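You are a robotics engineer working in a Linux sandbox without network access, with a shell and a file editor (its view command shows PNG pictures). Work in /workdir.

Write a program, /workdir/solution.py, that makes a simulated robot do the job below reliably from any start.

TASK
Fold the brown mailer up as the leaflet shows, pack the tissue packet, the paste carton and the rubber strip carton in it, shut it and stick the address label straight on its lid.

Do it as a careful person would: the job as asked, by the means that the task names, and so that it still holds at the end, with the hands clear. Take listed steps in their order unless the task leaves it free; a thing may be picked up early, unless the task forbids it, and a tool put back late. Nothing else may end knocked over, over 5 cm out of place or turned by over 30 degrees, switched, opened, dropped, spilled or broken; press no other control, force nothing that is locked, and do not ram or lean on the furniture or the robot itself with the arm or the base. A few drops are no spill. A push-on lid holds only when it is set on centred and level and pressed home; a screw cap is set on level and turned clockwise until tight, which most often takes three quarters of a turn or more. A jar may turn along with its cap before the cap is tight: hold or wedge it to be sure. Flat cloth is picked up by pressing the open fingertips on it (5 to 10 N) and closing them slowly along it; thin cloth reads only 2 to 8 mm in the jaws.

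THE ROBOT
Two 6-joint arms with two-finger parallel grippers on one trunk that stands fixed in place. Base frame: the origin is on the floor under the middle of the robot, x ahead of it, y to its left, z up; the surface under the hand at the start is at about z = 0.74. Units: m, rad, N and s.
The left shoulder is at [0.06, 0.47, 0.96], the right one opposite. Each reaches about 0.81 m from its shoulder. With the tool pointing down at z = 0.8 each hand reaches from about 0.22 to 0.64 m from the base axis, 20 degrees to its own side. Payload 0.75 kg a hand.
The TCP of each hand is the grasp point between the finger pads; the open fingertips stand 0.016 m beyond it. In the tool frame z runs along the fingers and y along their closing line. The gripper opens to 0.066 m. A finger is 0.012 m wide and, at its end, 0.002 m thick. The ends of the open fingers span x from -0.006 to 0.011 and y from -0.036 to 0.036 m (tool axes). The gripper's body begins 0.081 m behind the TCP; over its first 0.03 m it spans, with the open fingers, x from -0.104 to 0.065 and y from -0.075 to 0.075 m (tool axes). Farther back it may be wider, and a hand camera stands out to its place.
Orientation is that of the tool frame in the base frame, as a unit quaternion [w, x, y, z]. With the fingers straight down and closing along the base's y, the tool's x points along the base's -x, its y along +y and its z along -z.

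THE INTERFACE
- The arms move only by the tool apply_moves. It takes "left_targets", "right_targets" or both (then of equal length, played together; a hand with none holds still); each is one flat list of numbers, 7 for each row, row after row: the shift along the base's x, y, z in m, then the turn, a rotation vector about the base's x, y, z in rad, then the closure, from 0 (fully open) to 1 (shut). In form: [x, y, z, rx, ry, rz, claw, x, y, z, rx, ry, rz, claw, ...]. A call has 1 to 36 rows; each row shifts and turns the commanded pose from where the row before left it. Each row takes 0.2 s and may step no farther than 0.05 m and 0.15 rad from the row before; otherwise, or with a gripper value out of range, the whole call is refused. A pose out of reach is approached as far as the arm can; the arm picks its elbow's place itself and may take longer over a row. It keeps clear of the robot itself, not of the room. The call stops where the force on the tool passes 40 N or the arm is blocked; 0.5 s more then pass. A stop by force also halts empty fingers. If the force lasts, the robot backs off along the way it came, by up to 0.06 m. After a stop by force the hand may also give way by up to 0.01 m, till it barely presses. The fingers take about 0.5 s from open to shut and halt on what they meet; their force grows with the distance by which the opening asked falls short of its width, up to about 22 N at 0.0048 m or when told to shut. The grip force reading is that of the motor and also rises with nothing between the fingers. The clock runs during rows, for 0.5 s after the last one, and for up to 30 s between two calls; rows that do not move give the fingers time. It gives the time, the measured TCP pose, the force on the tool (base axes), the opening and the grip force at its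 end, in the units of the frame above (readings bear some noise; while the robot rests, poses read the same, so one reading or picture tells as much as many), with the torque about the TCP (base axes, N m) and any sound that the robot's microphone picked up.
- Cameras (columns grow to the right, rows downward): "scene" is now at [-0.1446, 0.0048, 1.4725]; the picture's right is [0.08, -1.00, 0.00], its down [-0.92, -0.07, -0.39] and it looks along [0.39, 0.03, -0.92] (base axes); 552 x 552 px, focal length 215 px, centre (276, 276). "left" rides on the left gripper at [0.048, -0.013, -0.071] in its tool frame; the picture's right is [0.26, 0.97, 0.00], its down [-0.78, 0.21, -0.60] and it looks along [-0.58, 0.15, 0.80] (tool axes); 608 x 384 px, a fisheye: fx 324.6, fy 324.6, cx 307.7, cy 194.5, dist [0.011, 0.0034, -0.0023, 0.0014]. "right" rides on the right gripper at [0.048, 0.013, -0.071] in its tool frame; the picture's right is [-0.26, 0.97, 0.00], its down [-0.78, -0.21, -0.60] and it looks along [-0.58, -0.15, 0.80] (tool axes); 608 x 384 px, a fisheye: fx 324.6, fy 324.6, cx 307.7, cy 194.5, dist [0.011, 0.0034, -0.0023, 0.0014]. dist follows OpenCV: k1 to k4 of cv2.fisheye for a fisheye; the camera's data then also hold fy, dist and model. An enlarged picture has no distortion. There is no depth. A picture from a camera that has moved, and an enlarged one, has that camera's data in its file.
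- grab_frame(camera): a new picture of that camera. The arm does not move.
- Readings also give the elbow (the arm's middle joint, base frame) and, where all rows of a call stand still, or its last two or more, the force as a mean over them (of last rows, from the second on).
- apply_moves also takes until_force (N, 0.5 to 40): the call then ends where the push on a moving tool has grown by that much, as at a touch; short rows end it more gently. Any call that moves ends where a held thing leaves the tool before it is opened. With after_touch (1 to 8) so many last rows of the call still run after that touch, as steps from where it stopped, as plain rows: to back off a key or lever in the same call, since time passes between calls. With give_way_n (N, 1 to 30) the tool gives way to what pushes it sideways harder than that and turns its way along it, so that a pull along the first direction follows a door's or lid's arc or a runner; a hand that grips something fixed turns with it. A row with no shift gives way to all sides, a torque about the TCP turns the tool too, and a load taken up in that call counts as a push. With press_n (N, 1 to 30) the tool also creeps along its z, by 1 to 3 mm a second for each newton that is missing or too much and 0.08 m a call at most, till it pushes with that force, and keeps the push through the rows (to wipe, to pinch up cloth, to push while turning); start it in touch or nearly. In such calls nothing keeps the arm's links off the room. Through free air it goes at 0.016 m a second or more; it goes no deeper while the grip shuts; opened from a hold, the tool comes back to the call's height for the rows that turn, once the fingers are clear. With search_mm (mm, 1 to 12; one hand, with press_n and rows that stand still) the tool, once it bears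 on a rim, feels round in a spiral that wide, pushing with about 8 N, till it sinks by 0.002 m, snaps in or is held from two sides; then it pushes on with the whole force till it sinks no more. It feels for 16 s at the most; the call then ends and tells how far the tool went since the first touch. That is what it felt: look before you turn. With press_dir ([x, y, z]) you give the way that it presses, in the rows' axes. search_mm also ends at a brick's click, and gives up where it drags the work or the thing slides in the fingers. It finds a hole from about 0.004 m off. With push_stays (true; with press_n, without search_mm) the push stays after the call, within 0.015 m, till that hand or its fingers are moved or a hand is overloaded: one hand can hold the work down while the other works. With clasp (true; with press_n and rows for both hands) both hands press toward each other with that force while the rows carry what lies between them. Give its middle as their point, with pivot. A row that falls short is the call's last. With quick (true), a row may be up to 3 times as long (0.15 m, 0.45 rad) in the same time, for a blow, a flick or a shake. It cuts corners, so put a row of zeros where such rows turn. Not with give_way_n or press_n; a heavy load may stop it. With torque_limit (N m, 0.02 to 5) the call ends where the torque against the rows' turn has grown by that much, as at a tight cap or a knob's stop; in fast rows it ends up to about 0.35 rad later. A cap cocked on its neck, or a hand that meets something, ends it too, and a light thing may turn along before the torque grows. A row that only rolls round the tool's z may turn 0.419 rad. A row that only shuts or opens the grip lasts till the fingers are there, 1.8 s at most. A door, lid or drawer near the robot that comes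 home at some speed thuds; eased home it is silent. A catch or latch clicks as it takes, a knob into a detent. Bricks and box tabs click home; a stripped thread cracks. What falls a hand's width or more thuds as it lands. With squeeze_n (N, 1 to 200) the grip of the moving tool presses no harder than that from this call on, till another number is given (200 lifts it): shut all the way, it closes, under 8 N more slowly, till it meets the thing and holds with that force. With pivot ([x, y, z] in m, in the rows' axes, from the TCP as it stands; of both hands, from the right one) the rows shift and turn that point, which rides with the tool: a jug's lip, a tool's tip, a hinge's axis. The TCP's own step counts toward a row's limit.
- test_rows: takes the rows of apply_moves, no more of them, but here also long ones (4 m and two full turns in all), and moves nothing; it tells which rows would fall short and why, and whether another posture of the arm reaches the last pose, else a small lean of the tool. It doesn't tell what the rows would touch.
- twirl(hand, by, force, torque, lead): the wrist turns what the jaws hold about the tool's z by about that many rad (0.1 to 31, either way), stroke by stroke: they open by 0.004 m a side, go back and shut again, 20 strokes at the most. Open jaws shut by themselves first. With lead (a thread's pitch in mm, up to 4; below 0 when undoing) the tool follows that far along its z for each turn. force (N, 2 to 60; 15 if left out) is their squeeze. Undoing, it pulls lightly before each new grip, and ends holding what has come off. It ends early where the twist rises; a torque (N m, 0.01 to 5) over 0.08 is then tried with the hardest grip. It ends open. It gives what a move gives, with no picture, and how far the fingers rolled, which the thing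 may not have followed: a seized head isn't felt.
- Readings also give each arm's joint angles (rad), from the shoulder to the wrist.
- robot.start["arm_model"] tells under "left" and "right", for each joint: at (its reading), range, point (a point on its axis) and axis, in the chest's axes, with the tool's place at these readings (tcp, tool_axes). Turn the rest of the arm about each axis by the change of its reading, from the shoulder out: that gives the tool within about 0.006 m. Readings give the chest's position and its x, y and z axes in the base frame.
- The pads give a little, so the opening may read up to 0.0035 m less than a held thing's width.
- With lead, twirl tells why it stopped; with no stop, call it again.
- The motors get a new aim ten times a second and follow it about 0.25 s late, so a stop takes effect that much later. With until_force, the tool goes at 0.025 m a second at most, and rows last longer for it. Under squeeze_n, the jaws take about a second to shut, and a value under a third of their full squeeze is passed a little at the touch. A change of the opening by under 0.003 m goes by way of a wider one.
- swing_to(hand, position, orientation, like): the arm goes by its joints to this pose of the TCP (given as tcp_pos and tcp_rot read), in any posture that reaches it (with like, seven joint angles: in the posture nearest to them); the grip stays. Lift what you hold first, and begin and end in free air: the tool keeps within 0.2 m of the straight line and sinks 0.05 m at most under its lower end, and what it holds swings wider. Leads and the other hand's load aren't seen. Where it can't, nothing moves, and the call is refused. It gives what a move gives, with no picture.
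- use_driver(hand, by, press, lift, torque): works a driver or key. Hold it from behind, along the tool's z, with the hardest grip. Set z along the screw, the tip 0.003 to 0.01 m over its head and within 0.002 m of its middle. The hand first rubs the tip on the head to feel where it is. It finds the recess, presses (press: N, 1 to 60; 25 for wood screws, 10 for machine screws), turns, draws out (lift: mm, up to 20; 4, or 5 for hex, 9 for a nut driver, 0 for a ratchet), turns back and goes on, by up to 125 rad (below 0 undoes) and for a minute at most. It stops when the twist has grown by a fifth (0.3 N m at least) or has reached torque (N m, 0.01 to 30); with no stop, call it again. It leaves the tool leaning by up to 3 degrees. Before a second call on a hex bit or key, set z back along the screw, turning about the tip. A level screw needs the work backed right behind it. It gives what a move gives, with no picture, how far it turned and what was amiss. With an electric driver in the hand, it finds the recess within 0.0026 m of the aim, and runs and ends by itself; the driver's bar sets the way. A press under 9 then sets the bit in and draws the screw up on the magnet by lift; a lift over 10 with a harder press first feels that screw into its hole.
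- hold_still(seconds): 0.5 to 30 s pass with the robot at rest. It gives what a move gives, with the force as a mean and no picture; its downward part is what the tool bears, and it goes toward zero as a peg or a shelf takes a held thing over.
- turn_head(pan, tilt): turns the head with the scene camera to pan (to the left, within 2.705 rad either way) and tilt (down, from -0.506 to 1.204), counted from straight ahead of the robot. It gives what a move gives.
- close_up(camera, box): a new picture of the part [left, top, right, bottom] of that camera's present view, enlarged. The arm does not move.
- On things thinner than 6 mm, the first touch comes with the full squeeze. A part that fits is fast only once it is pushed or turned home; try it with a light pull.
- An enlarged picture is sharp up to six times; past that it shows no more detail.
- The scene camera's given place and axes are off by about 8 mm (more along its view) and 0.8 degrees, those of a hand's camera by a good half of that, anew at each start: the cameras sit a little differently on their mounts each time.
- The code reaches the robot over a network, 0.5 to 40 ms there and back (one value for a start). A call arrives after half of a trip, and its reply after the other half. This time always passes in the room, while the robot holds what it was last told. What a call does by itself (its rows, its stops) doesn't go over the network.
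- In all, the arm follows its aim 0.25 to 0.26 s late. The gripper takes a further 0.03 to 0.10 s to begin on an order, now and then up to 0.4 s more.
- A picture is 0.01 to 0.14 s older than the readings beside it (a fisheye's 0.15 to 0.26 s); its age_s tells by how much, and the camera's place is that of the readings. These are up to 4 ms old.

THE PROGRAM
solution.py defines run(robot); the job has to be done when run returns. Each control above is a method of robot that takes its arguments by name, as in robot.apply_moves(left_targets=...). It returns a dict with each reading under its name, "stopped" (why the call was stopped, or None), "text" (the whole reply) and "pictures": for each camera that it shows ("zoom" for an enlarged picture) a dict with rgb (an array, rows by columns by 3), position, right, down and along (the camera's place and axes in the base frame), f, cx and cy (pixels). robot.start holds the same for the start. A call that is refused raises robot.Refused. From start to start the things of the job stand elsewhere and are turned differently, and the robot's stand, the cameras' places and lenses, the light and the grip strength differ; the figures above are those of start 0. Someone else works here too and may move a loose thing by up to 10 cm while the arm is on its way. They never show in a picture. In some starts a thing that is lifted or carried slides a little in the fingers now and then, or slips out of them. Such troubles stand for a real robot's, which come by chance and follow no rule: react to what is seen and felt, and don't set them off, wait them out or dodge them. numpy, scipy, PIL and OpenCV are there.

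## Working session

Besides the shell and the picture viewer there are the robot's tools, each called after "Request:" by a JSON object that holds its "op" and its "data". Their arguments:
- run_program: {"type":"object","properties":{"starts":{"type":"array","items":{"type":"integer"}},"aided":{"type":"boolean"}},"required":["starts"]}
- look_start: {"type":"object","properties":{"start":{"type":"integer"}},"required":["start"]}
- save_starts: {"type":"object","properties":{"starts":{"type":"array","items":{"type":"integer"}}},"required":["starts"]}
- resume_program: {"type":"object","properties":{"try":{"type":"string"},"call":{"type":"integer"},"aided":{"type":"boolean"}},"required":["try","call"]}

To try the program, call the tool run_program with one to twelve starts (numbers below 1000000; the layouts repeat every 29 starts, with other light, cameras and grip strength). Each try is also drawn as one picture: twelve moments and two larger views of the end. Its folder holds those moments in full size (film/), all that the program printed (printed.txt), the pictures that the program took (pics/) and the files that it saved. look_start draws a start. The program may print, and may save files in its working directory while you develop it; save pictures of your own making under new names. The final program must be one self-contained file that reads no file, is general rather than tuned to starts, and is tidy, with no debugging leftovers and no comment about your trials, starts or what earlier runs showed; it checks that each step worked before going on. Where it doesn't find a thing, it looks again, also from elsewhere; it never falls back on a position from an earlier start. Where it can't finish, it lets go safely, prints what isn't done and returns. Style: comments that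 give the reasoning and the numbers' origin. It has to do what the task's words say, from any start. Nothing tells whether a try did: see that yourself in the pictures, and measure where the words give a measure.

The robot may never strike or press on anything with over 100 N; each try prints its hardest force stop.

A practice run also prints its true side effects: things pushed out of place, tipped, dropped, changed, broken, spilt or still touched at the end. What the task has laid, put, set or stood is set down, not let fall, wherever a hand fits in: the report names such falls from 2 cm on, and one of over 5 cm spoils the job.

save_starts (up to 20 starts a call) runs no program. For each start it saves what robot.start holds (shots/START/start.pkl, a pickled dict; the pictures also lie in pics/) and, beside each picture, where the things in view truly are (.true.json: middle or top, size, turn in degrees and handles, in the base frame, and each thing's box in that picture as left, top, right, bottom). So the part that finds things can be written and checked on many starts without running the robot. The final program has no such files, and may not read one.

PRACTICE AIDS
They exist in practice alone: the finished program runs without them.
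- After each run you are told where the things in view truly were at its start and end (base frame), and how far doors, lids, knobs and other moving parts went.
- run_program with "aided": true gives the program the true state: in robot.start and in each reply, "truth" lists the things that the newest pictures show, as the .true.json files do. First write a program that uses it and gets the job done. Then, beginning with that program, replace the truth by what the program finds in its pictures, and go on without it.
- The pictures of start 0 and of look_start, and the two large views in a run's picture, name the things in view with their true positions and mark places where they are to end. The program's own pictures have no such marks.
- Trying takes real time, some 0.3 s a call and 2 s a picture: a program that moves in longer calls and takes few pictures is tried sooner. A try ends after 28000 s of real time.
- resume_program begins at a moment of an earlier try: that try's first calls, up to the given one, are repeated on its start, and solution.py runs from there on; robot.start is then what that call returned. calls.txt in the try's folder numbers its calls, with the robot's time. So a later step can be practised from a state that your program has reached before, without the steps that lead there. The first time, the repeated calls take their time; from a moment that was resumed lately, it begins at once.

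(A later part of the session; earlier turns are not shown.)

```bash
cd /workdir && ls src dev && wc -l src/*.py dev/*.py
```

```text
dev:
__pycache__
chk.py
dry.py
e1.py
e2.py
e3.py
e4.py
e5.py
e6.py
e7.py
geo.py
harness.py
kin0.py
off.py
vis0.py

src:
a_motion.py
b_vision.py
c_mailer.py
d_space.py
e_calib.py
f_fold.py
  374 src/a_motion.py
  183 src/b_vision.py
   42 src/c_mailer.py
  132 src/d_space.py
  160 src/e_calib.py
  189 src/f_fold.py
   15 dev/chk.py
   48 dev/dry.py
   23 dev/e1.py
   18 dev/e2.py
   16 dev/e3.py
   26 dev/e4.py
   20 dev/e5.py
   14 dev/e6.py
   88 dev/e7.py
   67 dev/geo.py
   95 dev/harness.py
   33 dev/kin0.py
    5 dev/off.py
   61 dev/vis0.py
 1609 total
```

```bash
cd /workdir && cat src/a_motion.py src/c_mailer.py src/d_space.py
```

```text
import numpy as np
import cv2
from scipy.ndimage import map_coordinates
from scipy.optimize import least_squares
from scipy.spatial.transform import Rotation

MM = 1e-3
rad = np.radians
EX, EY, EZ = np.eye(3)


class Failed(Exception):
    """A step that could not be done; the text says which."""


class Blocked(Failed):
    """A hand met something; the step may be tried again after a new look."""


def Rx(a):
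    c, s = np.cos(a), np.sin(a)
    return np.array([[1, 0, 0], [0, c, -s], [0, s, c]])


def Ry(a):
    c, s = np.cos(a), np.sin(a)
    return np.array([[c, 0, s], [0, 1, 0], [-s, 0, c]])


def Rz(a):
    c, s = np.cos(a), np.sin(a)
    return np.array([[c, -s, 0], [s, c, 0], [0, 0, 1]])


def rotvec(R):
    return Rotation.from_matrix(R).as_rotvec()


def turn(v):
    return cv2.Rodrigues(np.asarray(v, float))[0]


def unit(v):
    v = np.asarray(v, float)
    return v / np.linalg.norm(v)


def wrap(a):
    return (a + np.pi) % (2 * np.pi) - np.pi


def aim(z, y):
    """Tool axes with the fingers along z, closing along y as nearly as can be."""
    z = unit(z)
    y = unit(np.asarray(y, float) - z * np.dot(y, z))
    return np.column_stack([np.cross(y, z), y, z])


def point(z, top):
    """Tool axes with the fingers along z and the bulky camera bracket (-x) toward `top`."""
    return aim(z, np.cross(top, z))


# ---------------------------------------------------------------- the arms

DOWN = np.diag([-1.0, 1.0, -1.0])
# Link lengths, from robot.start["arm_model"].
UPPER, UPPER_LEAN, FORE, HAND = np.hypot(0.06, 0.3), np.arctan2(0.06, 0.3), 0.2997, 0.1997
WRIST_TO_TOOL = np.array([[0, 0, 1.0], [0, 1, 0], [-1, 0, 0]])
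JOINT_LOW = np.array([-3.0, -1.75, 0.30, -2.9, -1.76, -2.9])
JOINT_HIGH = np.array([3.0, 1.16, 3.0, 2.9, 2.12, 2.9])
OPENING = 0.066
# Middle of the shut fingers' end, in tool axes. All hand paths are paths of this point.
TIP = np.array([3.5, 0, 16]) * MM
# From slow sweeps: how far each joint's aim leads it per N m of torque read, the middle of the
# torque readings between which it sticks, and the lead that its friction takes (rad). At the
# shoulder that is 20 mm of dead way in height each time it reverses.
GIVE = np.array([7.5, 8.0, 3.9, 20, 12, 20]) * 1e-3
MID_TORQUE = np.array([0, 0.75, 0.15, 0, 0, 0])
WIND_UP = np.array([3.0, 20, 6.5, 2, 4.2, 1.5]) * 1e-3
ROW_TIME = 0.2
# Corners of the gripper's rail, camera bracket and wrist (tool axes). By test_rows they must stay
# ahead of x = 0.177 wherever they are lower than the top of the robot's own platform.
BULK = np.array([[x, y * s, z] for s in (1, -1) for x, y, z in (
    (-20, 75, -74), (17, 75, -74), (-20, 75, -97), (17, 75, -97), (-36, 60, -96), (29, 60, -96), (-105, 21, -96),
    (-115, 21, -118), (-73, 21, -137), (-22, 33, -135), (22, 33, -135), (-22, 33, -180), (22, 33, -180))]) * MM
PLATFORM_X, PLATFORM_Z = 0.177, 0.9


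def leaning(side, out, toward=0, roll=0):
    """Tool axes with the hand leaning `out` to that side and `toward` the robot, rolled first (degrees)."""
    return Rx(rad(-out * side)) @ Ry(rad(-toward)) @ Rz(rad(roll * side)) @ DOWN


def side_on(side, ahead, pitch):
    """Tool axes from that side, bracket up: pointing inward, `ahead` of that and `pitch` down (degrees)."""
    a, p = rad(ahead), rad(pitch)
    return point([np.cos(p) * np.sin(a), -side * np.cos(p) * np.cos(a), -np.sin(p)], EZ)


def corner_drop(axes):
    """How far (mm) the lowest corner of a 10 by 2 mm fingertip lies under its middle."""
    return abs(axes[2, 0]) * 5 + abs(axes[2, 1]) * 2


def finger(axes, gap, toward):
    """From the point between the fingertips to the inner edge of the one that lies more `toward`."""
    return axes[:, 1] * gap / 2 * np.sign(axes[:, 1] @ toward)


def shoulder(side):
    return np.array([0.06, 0.47 * side, 0.96])


def forward(side, q):
    """TCP, tool axes, and the axis and a point of each joint."""
    S = shoulder(side)
    R1 = Rz(q[0])
    E = S + R1 @ Ry(q[1]) @ [0.06, 0, 0.3]
    R3 = R1 @ Ry(q[1] + q[2] - np.pi / 2)
    W = E + R3[:, 0] * FORE
    R4 = R3 @ Rx(q[3])
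    R5 = R4 @ Ry(q[4])
    R6 = R5 @ Rx(q[5])
    axes = np.array([EZ, R1[:, 1], R1[:, 1], R3[:, 0], R4[:, 1], R5[:, 0]])
    return W + R6[:, 0] * HAND, R6 @ WRIST_TO_TOOL, axes, np.array([S, S, E, W, W, W])


def inverse(side, tcp, R, near=None):
    """Joint angles for a TCP pose, on the wrist's branch nearest to `near`; None out of reach."""
    w = tcp - R[:, 2] * HAND - shoulder(side)
    d = np.linalg.norm(w)
    if not 0.05 < d < UPPER + FORE:
        return None
    q1 = np.arctan2(w[1], w[0])
    q2 = (np.arctan2(np.hypot(w[0], w[1]), w[2]) - UPPER_LEAN
          - np.arccos((UPPER**2 + d * d - FORE**2) / (2 * UPPER * d)))
    q3 = np.pi + UPPER_LEAN - np.arccos((UPPER**2 + FORE**2 - d * d) / (2 * UPPER * FORE))
    M = (Rz(q1) @ Ry(q2 + q3 - np.pi / 2)).T @ R @ WRIST_TO_TOOL.T
    q4, q5, q6 = np.arctan2(M[1, 0], -M[2, 0]), np.arccos(np.clip(M[0, 0], -1, 1)), np.arctan2(M[0, 1], M[0, 2])
    q = np.array([q1, q2, q3, q4, q5, q6])
    if near is None:
        return q
    flipped = np.array([q1, q2, q3, q4 + np.pi, -q5, q6 + np.pi])
    return min((near + wrap(q - near), near + wrap(flipped - near)), key=lambda v: abs(v - near).sum())


def sag(side, q):
    """Lead that the arm's own weight takes at each joint (masses and rates fitted to readings)."""
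    _, R, axes, at = forward(side, q)
    masses = ((0.8, 0.3 * at[1] + 0.7 * at[2], 2), (0.73, 0.45 * at[2] + 0.55 * at[3], 4),
              (0.75, at[3] + R @ [-0.019, 0, 0.095], 6))
    load = sum(m * 9.81 * np.cross(axes, p - at)[:, 2] * (np.arange(6) < n) for m, p, n in masses)
    return load * np.array([0, 3.6, 2.5, 10, 5, 0]) * 1e-3


class Arm:
    """One arm: its readings, their calibration, and the pose it was last sent to."""

    def __init__(self, name, reply):
        self.name, self.side = name, 1 if name == "left" else -1
        self.offset = np.zeros(6)      # true joint angles less the read ones
        self.sense = np.zeros(6)       # way each joint last turned, -1 to 1
        self.mount = None              # the camera's true place and axes in the tool frame
        self.read(reply)
        self.gap = min(self.width, OPENING)
        # Per joint: a constant part of its aim's lead and its wind-up, learnt from each free move.
        self.lead = np.column_stack([np.zeros(6), WIND_UP])
        self.doubt = np.array([np.diag([0.003, 0.2 * w]) ** 2 for w in WIND_UP])
        self.learnt_at = self.q.copy()
        self.find_aim()
        self.let_be()

    def read(self, reply):
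        get = lambda key: np.array(reply[f"{self.name}_{key}"], float)
        q = get("joint angles")[[0, 1, 3, 4, 5, 6]] * ([-1, 1, 1, -1, 1, -1] if self.side > 0 else 1)
        # The TCP is read finer than the joints, so it refines the three large joints.
        tcp, _, axes, points = forward(self.side, q)
        q[:3] += np.linalg.lstsq(np.cross(axes[:3], tcp - points[:3]).T, get("tcp_pos") - tcp, rcond=0.1)[0]
        self.q, self.width = q, float(get("width"))
        force = get("mean force" if f"{self.name}_mean force" in reply else "wrist_force")
        # The force reading stands for the large joints' torques, the moment for the wrist's.
        self.torque = np.r_[np.cross(axes[:3], points[3] - points[:3]) @ force, axes[3:] @ get("moment")]
        self.force = force

    def pose(self):
        """Where the fingertip truly is, and the tool's axes."""
        tcp, R = forward(self.side, self.q + self.offset)[:2]
        return tcp + R @ TIP, R

    def let_be(self):
        """Take the present pose as the goal, which ends any push."""
        self.goal, self.goal_axes = self.pose()
        self.goal_q, self.loaded_q, self.push = self.q.copy(), self.q.copy(), np.zeros(3)

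    def joints(self, tip, R, near=None):
        """Readings that put the fingertip at this pose; None if the arm can't take them."""
        q = inverse(self.side, tip - R @ TIP, R, None if near is None else near + self.offset)
        if q is None:
            return None
        q = q - self.offset
        return q if np.all(q > JOINT_LOW) and np.all(q < JOINT_HIGH) else None

    def ease(self, tip, R):
        """How well the arm takes this pose (rad to spare): under 0 it can't, from 0.35 on it works well.

        A straight wrist is to be shunned like a joint's limit: there the rolls swing wildly. So is
        a straight elbow, with which the joints' friction reads as a force large enough to stop the robot.
        """
        q = self.joints(tip, R)
        bulk = tip + (BULK - TIP) @ R.T
        room = np.maximum(bulk[:, 0] - PLATFORM_X, bulk[:, 2] - PLATFORM_Z).min()
        return -1 if q is None else min(q[4], q[2] - 0.3, (q - JOINT_LOW).min() + 0.25, (JOINT_HIGH - q).min() + 0.25, room * 60)

    def choose(self, choices, poses):
        """The first of the choices whose poses(choice) the arm takes well, or else the best."""
        rated = [(min(0.35, *(self.ease(*pose) for pose in poses(choice))), -k) for k, choice in enumerate(choices)]
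        return choices[-max(rated)[1]]

    def error(self):
        """From the fingertip to its goal; against a thing this is the push, about 1 N a mm."""
        return self.goal - self.pose()[0]

    def yields(self, q):
        """How far each joint gives way for each newton at the fingertip."""
        tcp, R, axes, points = forward(self.side, q)
        return GIVE[:, None] * np.cross(axes, tcp + R @ TIP - points)

    def felt(self):
        """The fingertip's push, from how far the joints trail their goals; good to about 2 N."""
        trust = np.array([1, 0.5, 1, 1, 1, 0.3])
        return np.linalg.lstsq(self.yields(self.q) * trust[:, None], (self.loaded_q - self.q) * trust, rcond=None)[0]

    def find_aim(self):
        """The pose that the motors aim at, from the torques: at the start, and after a stop."""
        self.aim = forward(self.side, self.q + sag(self.side, self.q) + self.lead[:, 0]
                           - (self.torque - MID_TORQUE) * GIVE)[:2]
        self.doubt[:, 0, 0] += 0.002**2

    def learn(self):
        """Kalman step on the leads, from how far a free move ended off its goal."""
        travel = abs(self.q - self.learnt_at).sum()
        self.learnt_at = self.q.copy()
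        for j in range(6):
            P = self.doubt[j] + np.diag([0.001 + 0.003 * min(travel, 1), 0.02 * WIND_UP[j]]) ** 2
            h = np.array([1, self.sense[j]])
            gain = P @ h / (h @ P @ h + 0.0007**2)
            self.lead[j] += gain * np.clip(self.goal_q[j] - self.q[j], -0.02, 0.02)
            self.lead[j, 1] = np.clip(self.lead[j, 1], 0.3 * WIND_UP[j], 2 * WIND_UP[j])
            self.doubt[j] = P - np.outer(gain, h @ P)

    def rows(self, path):
        """Rows for apply_moves that take the true fingertip along (tip, axes, gap, push) steps.

        Each joint is aimed past its goal by the lead that weight, friction and the push take.
        """
        tcp, R = self.aim
        rows = []
        for tip, axes, gap, push in path:
            q = self.joints(tip, axes, self.goal_q)
            if q is None:
                raise Failed(f"the {self.name} hand can't reach {np.round(tip, 3)}")
            loaded = q + self.yields(q) @ push
            self.sense = np.clip(self.sense + (loaded - self.loaded_q) / 0.001, -1, 1)
            tcp2, R2 = forward(self.side, loaded + sag(self.side, q) + self.lead[:, 0] + self.sense * self.lead[:, 1])[:2]
            # A row's limits are 0.05 m and 0.15 rad; what is over goes into the next row.
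            shift, spin = tcp2 - tcp, rotvec(R2 @ R.T)
            shift = np.round(shift * min(1, 0.049 / max(np.linalg.norm(shift), 1e-9)), 4)
            spin = np.round(spin * min(1, 0.148 / max(np.linalg.norm(spin), 1e-9)), 3)
            tcp, R = tcp + shift, turn(spin) @ R
            rows += [*shift, *spin, float(np.clip(1 - gap / OPENING, 0, 1))]
            self.goal, self.goal_axes, self.goal_q, self.gap = np.array(tip), axes, q, gap
            self.loaded_q, self.push = loaded, push
        self.aim = tcp, R
        return [float(v) for v in rows]


class Path(list):
    """Steps of one row each, built on from an arm's goal."""

    def __init__(self, arm):
        super().__init__()
        self.arm, self.end = arm, (arm.goal, arm.goal_axes, arm.gap, arm.push)

    def to(self, tip=None, axes=None, gap=None, push=None, speed=0.12, steps=None):
        p0, R0, g0, f0 = self.end
        f1 = f0 if push is None else np.zeros(3) + push
        p1 = p0 if tip is None else np.asarray(tip, float)
        spin = np.zeros(3) if axes is None else rotvec(axes @ R0.T)
        g1 = g0 if gap is None else gap
        n = steps or int(max(1, np.ceil(np.linalg.norm(p1 - p0) / (speed * ROW_TIME)),
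                             np.ceil(np.linalg.norm(spin) / min(0.11, speed)), np.ceil(abs(g1 - g0) / 0.02),
                             np.ceil(np.linalg.norm(f1 - f0) / 3)))
        for k in np.arange(1, n + 1) / n:
            self.append((p0 + (p1 - p0) * k, turn(spin * k) @ R0, g0 + (g1 - g0) * k, f0 + (f1 - f0) * k))
        self.end = self[-1]
        return self

    def by(self, shift, **how):
        return self.to(self.end[0] + shift, **how)

    def wait(self, steps):
        self.extend([self.end] * steps)
        return self


class Rig:
    """The robot's calls, with both arms kept up to date."""

    def __init__(self, robot):
        self.robot = robot
        self.left, self.right = Arm("left", robot.start), Arm("right", robot.start)
        self.arms = (self.left, self.right)
        self.stopped = None

    def take(self, reply):
        for arm in self.arms:
            arm.read(reply)
        self.stopped, self.text = reply["stopped"], reply["text"]

    def play(self, *paths, free=False, **options):
        """Run paths side by side; `free` if they end in free air. False if the robot stopped."""
        n = max(len(p) for p in paths)
        for path in paths:
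            path.wait(n - len(path))
        # 33 rows and three still ones, which let the arm come to rest and give a mean force.
        for k in range(0, n, 33):
            targets = {}
            for path in paths:
                rows = path.arm.rows(path[k:k + 33])
                targets[path.arm.name + "_targets"] = rows + [0, 0, 0, 0, 0, 0, rows[-1]] * 3
            self.take(self.robot.apply_moves(**targets, **options))
            if self.stopped:
                for path in paths:
                    path.arm.find_aim()
                    path.arm.let_be()
                return False
            for path in paths:
                if f"{path.arm.name} hand out of reach" in self.text:
                    path.arm.find_aim()
        for path in paths if free else ():
            path.arm.learn()
        return True

    def settle(self, *arms, within=1.0 * MM):
        """In free air, take out what is left between the fingertips and their goals.

        False if a hand stays well off: then it has met something, and what it learnt is void.
        """
        learnt = [arm.lead.copy() for arm in arms]
        for _ in range(3):
            off = [arm for arm in arms if np.linalg.norm(arm.error()) > within]
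            if not off:
                break
            for arm in off:
                # A joint within an encoder's step (1.5 mrad) of its goal is left as it is.
                miss = arm.goal_q - arm.q
                arm.sense = np.where(abs(miss) > 0.0008, np.sign(miss), 0.7 * arm.sense)
            self.play(*[Path(arm).wait(1) for arm in off], free=True)
        if all(np.linalg.norm(arm.error()) < within + 4 * MM for arm in arms):
            return True
        for arm, lead in zip(arms, learnt):
            arm.lead = lead
        return False

    def go(self, *paths, **how):
        """Run paths that end in free air, and settle there."""
        if not (self.play(*paths, free=True) and self.settle(*[p.arm for p in paths], **how)):
            raise Blocked("a hand met something on its way")

    def picture(self, camera, box=None):
        if box is None:
            return View(self.robot.grab_frame(camera=camera)["pictures"][camera])
        return View(self.robot.close_up(camera=camera, box=[int(v) for v in box])["pictures"]["zoom"])


# ---------------------------------------------------------------- the mailer's panels

def mailer_panels():
    """name: (parent, a point on its crease, the crease's axis, outline), all on the flat blank in mm."""
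    across = lambda x0, x1, y: [(x0, -y), (x1, -y), (x1, y), (x0, y)]
    panels = {
        "floor": (None, None, None, across(-47.5, 47.5, 93)),
        "front": ("floor", (-47.5, 0), (0, 1), across(-104.6, -47.5, 90)),
        "back": ("floor", (47.5, 0), (0, -1), across(47.5, 105.6, 90)),
        "lid": ("back", (105.6, 0), (0, -1), across(105.6, 197, 82)),
        "tuck": ("lid", (197, 0), (0, -1), [(197, -77.4), (228, -77.4), (243, -70), (250, -55), (250, 55), (243, 70),
                                            (228, 77.4), (197, 77.4)])}
    ear = [(50.5, 90), (102.9, 90), (102, 108), (87.3, 133.1), (54.2, 133.1)]
    wing = [(108, 82), (190.3, 82), (173.2, 130.7), (147.2, 130.7), (131, 119.3), (122, 110.9), (115.5, 103), (110, 92)]
    for name, s in (("left", 1), ("right", -1)):
        for part, parent, y, outline in (
                ("front ear", "front", 90, [(-x, y) for x, y in ear]), ("back ear", "back", 90, ear), ("wing", "lid", 82, wing),
                ("outer", "floor", 93, [(-48.8, 93), (48.8, 93), (48.8, 151), (-48.8, 151)]),
                ("top", name + " outer", 151, [(-47, 151), (47, 151), (47, 158), (-47, 158)]),
                ("inner", name + " top", 158, [(-44.8, 158), (44.8, 158), (41.8, 213.7), (-41.8, 213.7)])):
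            panels[f"{name} {part}"] = parent, (0, y * s), (s, 0), [(x, y * s) for x, y in outline]
    return panels


PANELS = mailer_panels()


def folded(panel, angles):
    """Rotation and shift (mm) that carry a panel from the flat blank to where these angles (degrees) put it."""
    parent, on_crease, axis, _ = PANELS[panel]
    if parent is None:
        return np.eye(3), np.zeros(3)
    R, t = folded(parent, angles)
    p, bend = np.r_[on_crease, CARD / 2], turn(np.r_[axis, 0] * rad(angles.get(panel, 0)))
    return R @ bend, t + R @ (p - bend @ p)


def on_panel(panel, angles, points):
    R, t = folded(panel, angles)
    return np.asarray(points, float) @ R.T + t


# ---------------------------------------------------------------- free moves

def hand_balls(side, gap):
    """Balls (x, y, z, radius in tool axes) that cover fingers, rail, wrist and both cameras."""
    balls = [(x, s * (gap / MM / 2 + y), z, r) for s in (1, -1) for x, y, z, r in (
        (3.5, 1, 12, 5), (2.5, 4, 2, 8), (1, 8, -14, 13), (0, 13, -34, 19), (0, 16, -58, 23))]
    balls += [(-2, y, -86, 20) for y in range(-60, 61, 20)] + [(0, 0, z, 34) for z in (-145, -175, -205)]
    balls += [(-14, 0, -112, 32), (-52, 0, -122, 22), (-88, 0, -117, 33), (52, -13 * side, -82, 14), (32, -13 * side, -86, 10)]
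    return np.array(balls) * MM


def arm_balls(side, q, balls):
    tcp, R, _, at = forward(side, q)
    forearm = np.linspace(at[3], at[2], 7)[1:]
    return np.r_[tcp + balls[:, :3] @ R.T, forearm], np.r_[balls[:, 3], [0.036] * 6]


class Room:
    """What a hand must keep clear of, as convex slabs: axes, origin, outline and half thickness."""

    def __init__(self, slabs, balls):
        self.balls = balls
        self.axes, self.origin, self.half = (np.array([s[k] for s in slabs]) for k in (0, 1, 3))
        sides = []
        for _, _, outline, _ in slabs:
            a = np.array(outline, float)
            edge = np.roll(a, -1, 0) - a
            normal = edge[:, ::-1] * [1, -1] / np.linalg.norm(edge, axis=1)[:, None]
            normal *= np.sign(np.sum((a - a.mean(0)) * normal, axis=1))[:, None]
            sides.append(np.resize(np.c_[normal, -np.sum(a * normal, axis=1)], (8, 3)))
        self.sides = np.array(sides)

    def clearance(self, centres, radii):
        local = (centres - self.origin[:, None]) @ self.axes / MM
        beside = (local[..., :2] @ self.sides[..., :2].transpose(0, 2, 1) + self.sides[:, None, :, 2]).max(-1)
        apart = np.hypot(np.maximum(beside, 0), np.maximum(abs(local[..., 2]) - self.half[:, None], 0)) * MM
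        other = np.linalg.norm(centres - self.balls[0][:, None], axis=-1) - self.balls[1][:, None]
        return (np.minimum(apart.min(0), other.min(0)) - radii).min()


class Mover(Rig):
    """Moves through free air that go round the mailer, the feeder, the leaflet and the other arm."""

    def __init__(self, robot):
        super().__init__(robot)
        self.blank = None      # where the blank lay at first
        self.box = None        # where the mailer's floor is now
        self.leaflet = None    # frame at the leaflet's foot
        self.angles = {}       # how far each crease is folded, in degrees

    def other(self, arm):
        return self.left if arm is self.right else self.right

    def room(self, arm):
        B, slabs = self.box, []
        for name, (_, _, _, outline) in PANELS.items():
            R, t = folded(name, self.angles)
            slabs.append((B.axes @ R, B(R @ [0, 0, CARD / 2] + t), outline, CARD / 2))
        # Blocks (x, y, top) on the bench: itself, the goods' corner, the feeder with its label.
        for (x0, x1), (y0, y1), top in (((-900, 900), (-900, 900), 0), ((-110, 255), (225, 450), 20),
                                        ((48, 181), (-370, -270), 80)):
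            slabs.append((self.blank.axes, self.blank(0, 0, top - 200), [(x0, y0), (x1, y0), (x1, y1), (x0, y1)], 200))
        # The leaflet leans back from its foot by a quarter of its height.
        foot = self.leaflet or Frame(*self.blank(275, 0, 0)[:2])
        slabs.append((foot.axes @ Ry(rad(-76)), foot(50, 0, 0), [(-20, -330), (300, -330), (300, 330), (-20, 330)], 48))
        slabs.append((np.eye(3), np.array([0, 0, PLATFORM_Z - 0.11]), [(-300, -900), (172, -900), (172, 900), (-300, 900)], 100))
        other = self.other(arm)
        return Room(slabs, arm_balls(other.side, other.q + other.offset, hand_balls(other.side, other.gap)))

    def route(self, arm, start, end, balls):
        """Corners (joint angles) of a clear way: straight if it can be, else by one or two places drawn at random."""
        room = self.room(arm)
        clearance = lambda q: room.clearance(*arm_balls(arm.side, q + arm.offset, balls))
        length = lambda a, b: np.linalg.norm((a - b) * [0.55, 0.5, 0.4, 0.15, 0.22, 0.12])
        ends = [(q, clearance(q) - 0.002) for q in (start, end)]

        def clear(a, b):
            n = int(length(a, b) / 0.008) + 2
            for k in np.argsort(np.arange(n) * 0.618 % 1)[::-1]:
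                q = a + (b - a) * k / (n - 1)
                # 15 mm covers the corners that the arm cuts; less will do close to a tight start or end.
                if clearance(q) < min(0.015, *(c + 0.2 * length(q, e) for e, c in ends)):
                    return False
            return True

        if clear(start, end):
            return [start, end]
        random, trees = np.random.default_rng(0), ([[start]], [[end]])
        for k in range(600):
            near, far = trees[k % 2], trees[1 - k % 2]
            branch = near[random.integers(len(near)) if k > 60 else 0]
            tcp, R = forward(arm.side, branch[-1])[:2]
            step = random.normal(size=3) * 0.05 + (EZ * random.random() - R[:, 2] * random.random()) * 0.1
            q = inverse(arm.side, tcp + step, R, branch[-1])
            if q is None:
                continue
            q[3:] += (far[0][0] - q)[3:] * random.random() ** 3
            if np.any(q < JOINT_LOW) or np.any(q > JOINT_HIGH) or q[4] < 0.35 or not clear(branch[-1], q):
                continue
            near.append(branch + [q])
            for other in sorted(far, key=lambda b: length(b[-1], q) + 0.05 * len(b))[:3]:
                if clear(q, other[-1]):
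                    way = near[-1] + other[::-1]
                    return way[::-1] if k % 2 else way
        raise Failed(f"no clear way for the {arm.name} hand")

    def travel(self, arm, tip, axes, gap=None, carries=()):
        """A path to this pose that touches nothing on the way; `carries` are more balls in tool axes."""
        gap = arm.gap if gap is None else gap
        end = arm.joints(tip, axes)
        if end is None:
            raise Failed(f"the {arm.name} hand can't reach {np.round(tip, 3)}")
        way = self.route(arm, arm.goal_q, end, np.array([*hand_balls(arm.side, max(gap, arm.gap)), *carries]))
        path = Path(arm)
        for a, b in zip(way, way[1:]):
            poses = [forward(arm.side, q + arm.offset)[:2] for q in np.linspace(a, b, 41)]
            cost = np.cumsum([0] + [max(np.linalg.norm(p[0] - o[0]) / 0.032, np.linalg.norm(rotvec(p[1] @ o[1].T)) / 0.125,
                                        abs(b - a).max() / 40 / 0.2) for o, p in zip(poses, poses[1:])])
            for k in np.interp(np.linspace(0, cost[-1], int(cost[-1]) + 2)[1:], cost, np.linspace(0, 1, 41)):
                tcp, R = forward(arm.side, a + (b - a) * k + arm.offset)[:2]
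                path.to(tcp + R @ TIP, R, gap, push=0, steps=1)
            path.wait(1)
        return path

    def park(self, *arms):
        """Hands up and out to their own sides, where they hide nothing from the head."""
        for arm in arms or self.arms:
            tip = np.array([0.27, 0.43 * arm.side, 0.97])
            if np.linalg.norm(arm.goal - tip) > 0.01:
                self.play(self.travel(arm, tip, Rx(rad(-15 * arm.side)) @ DOWN), free=True)
```

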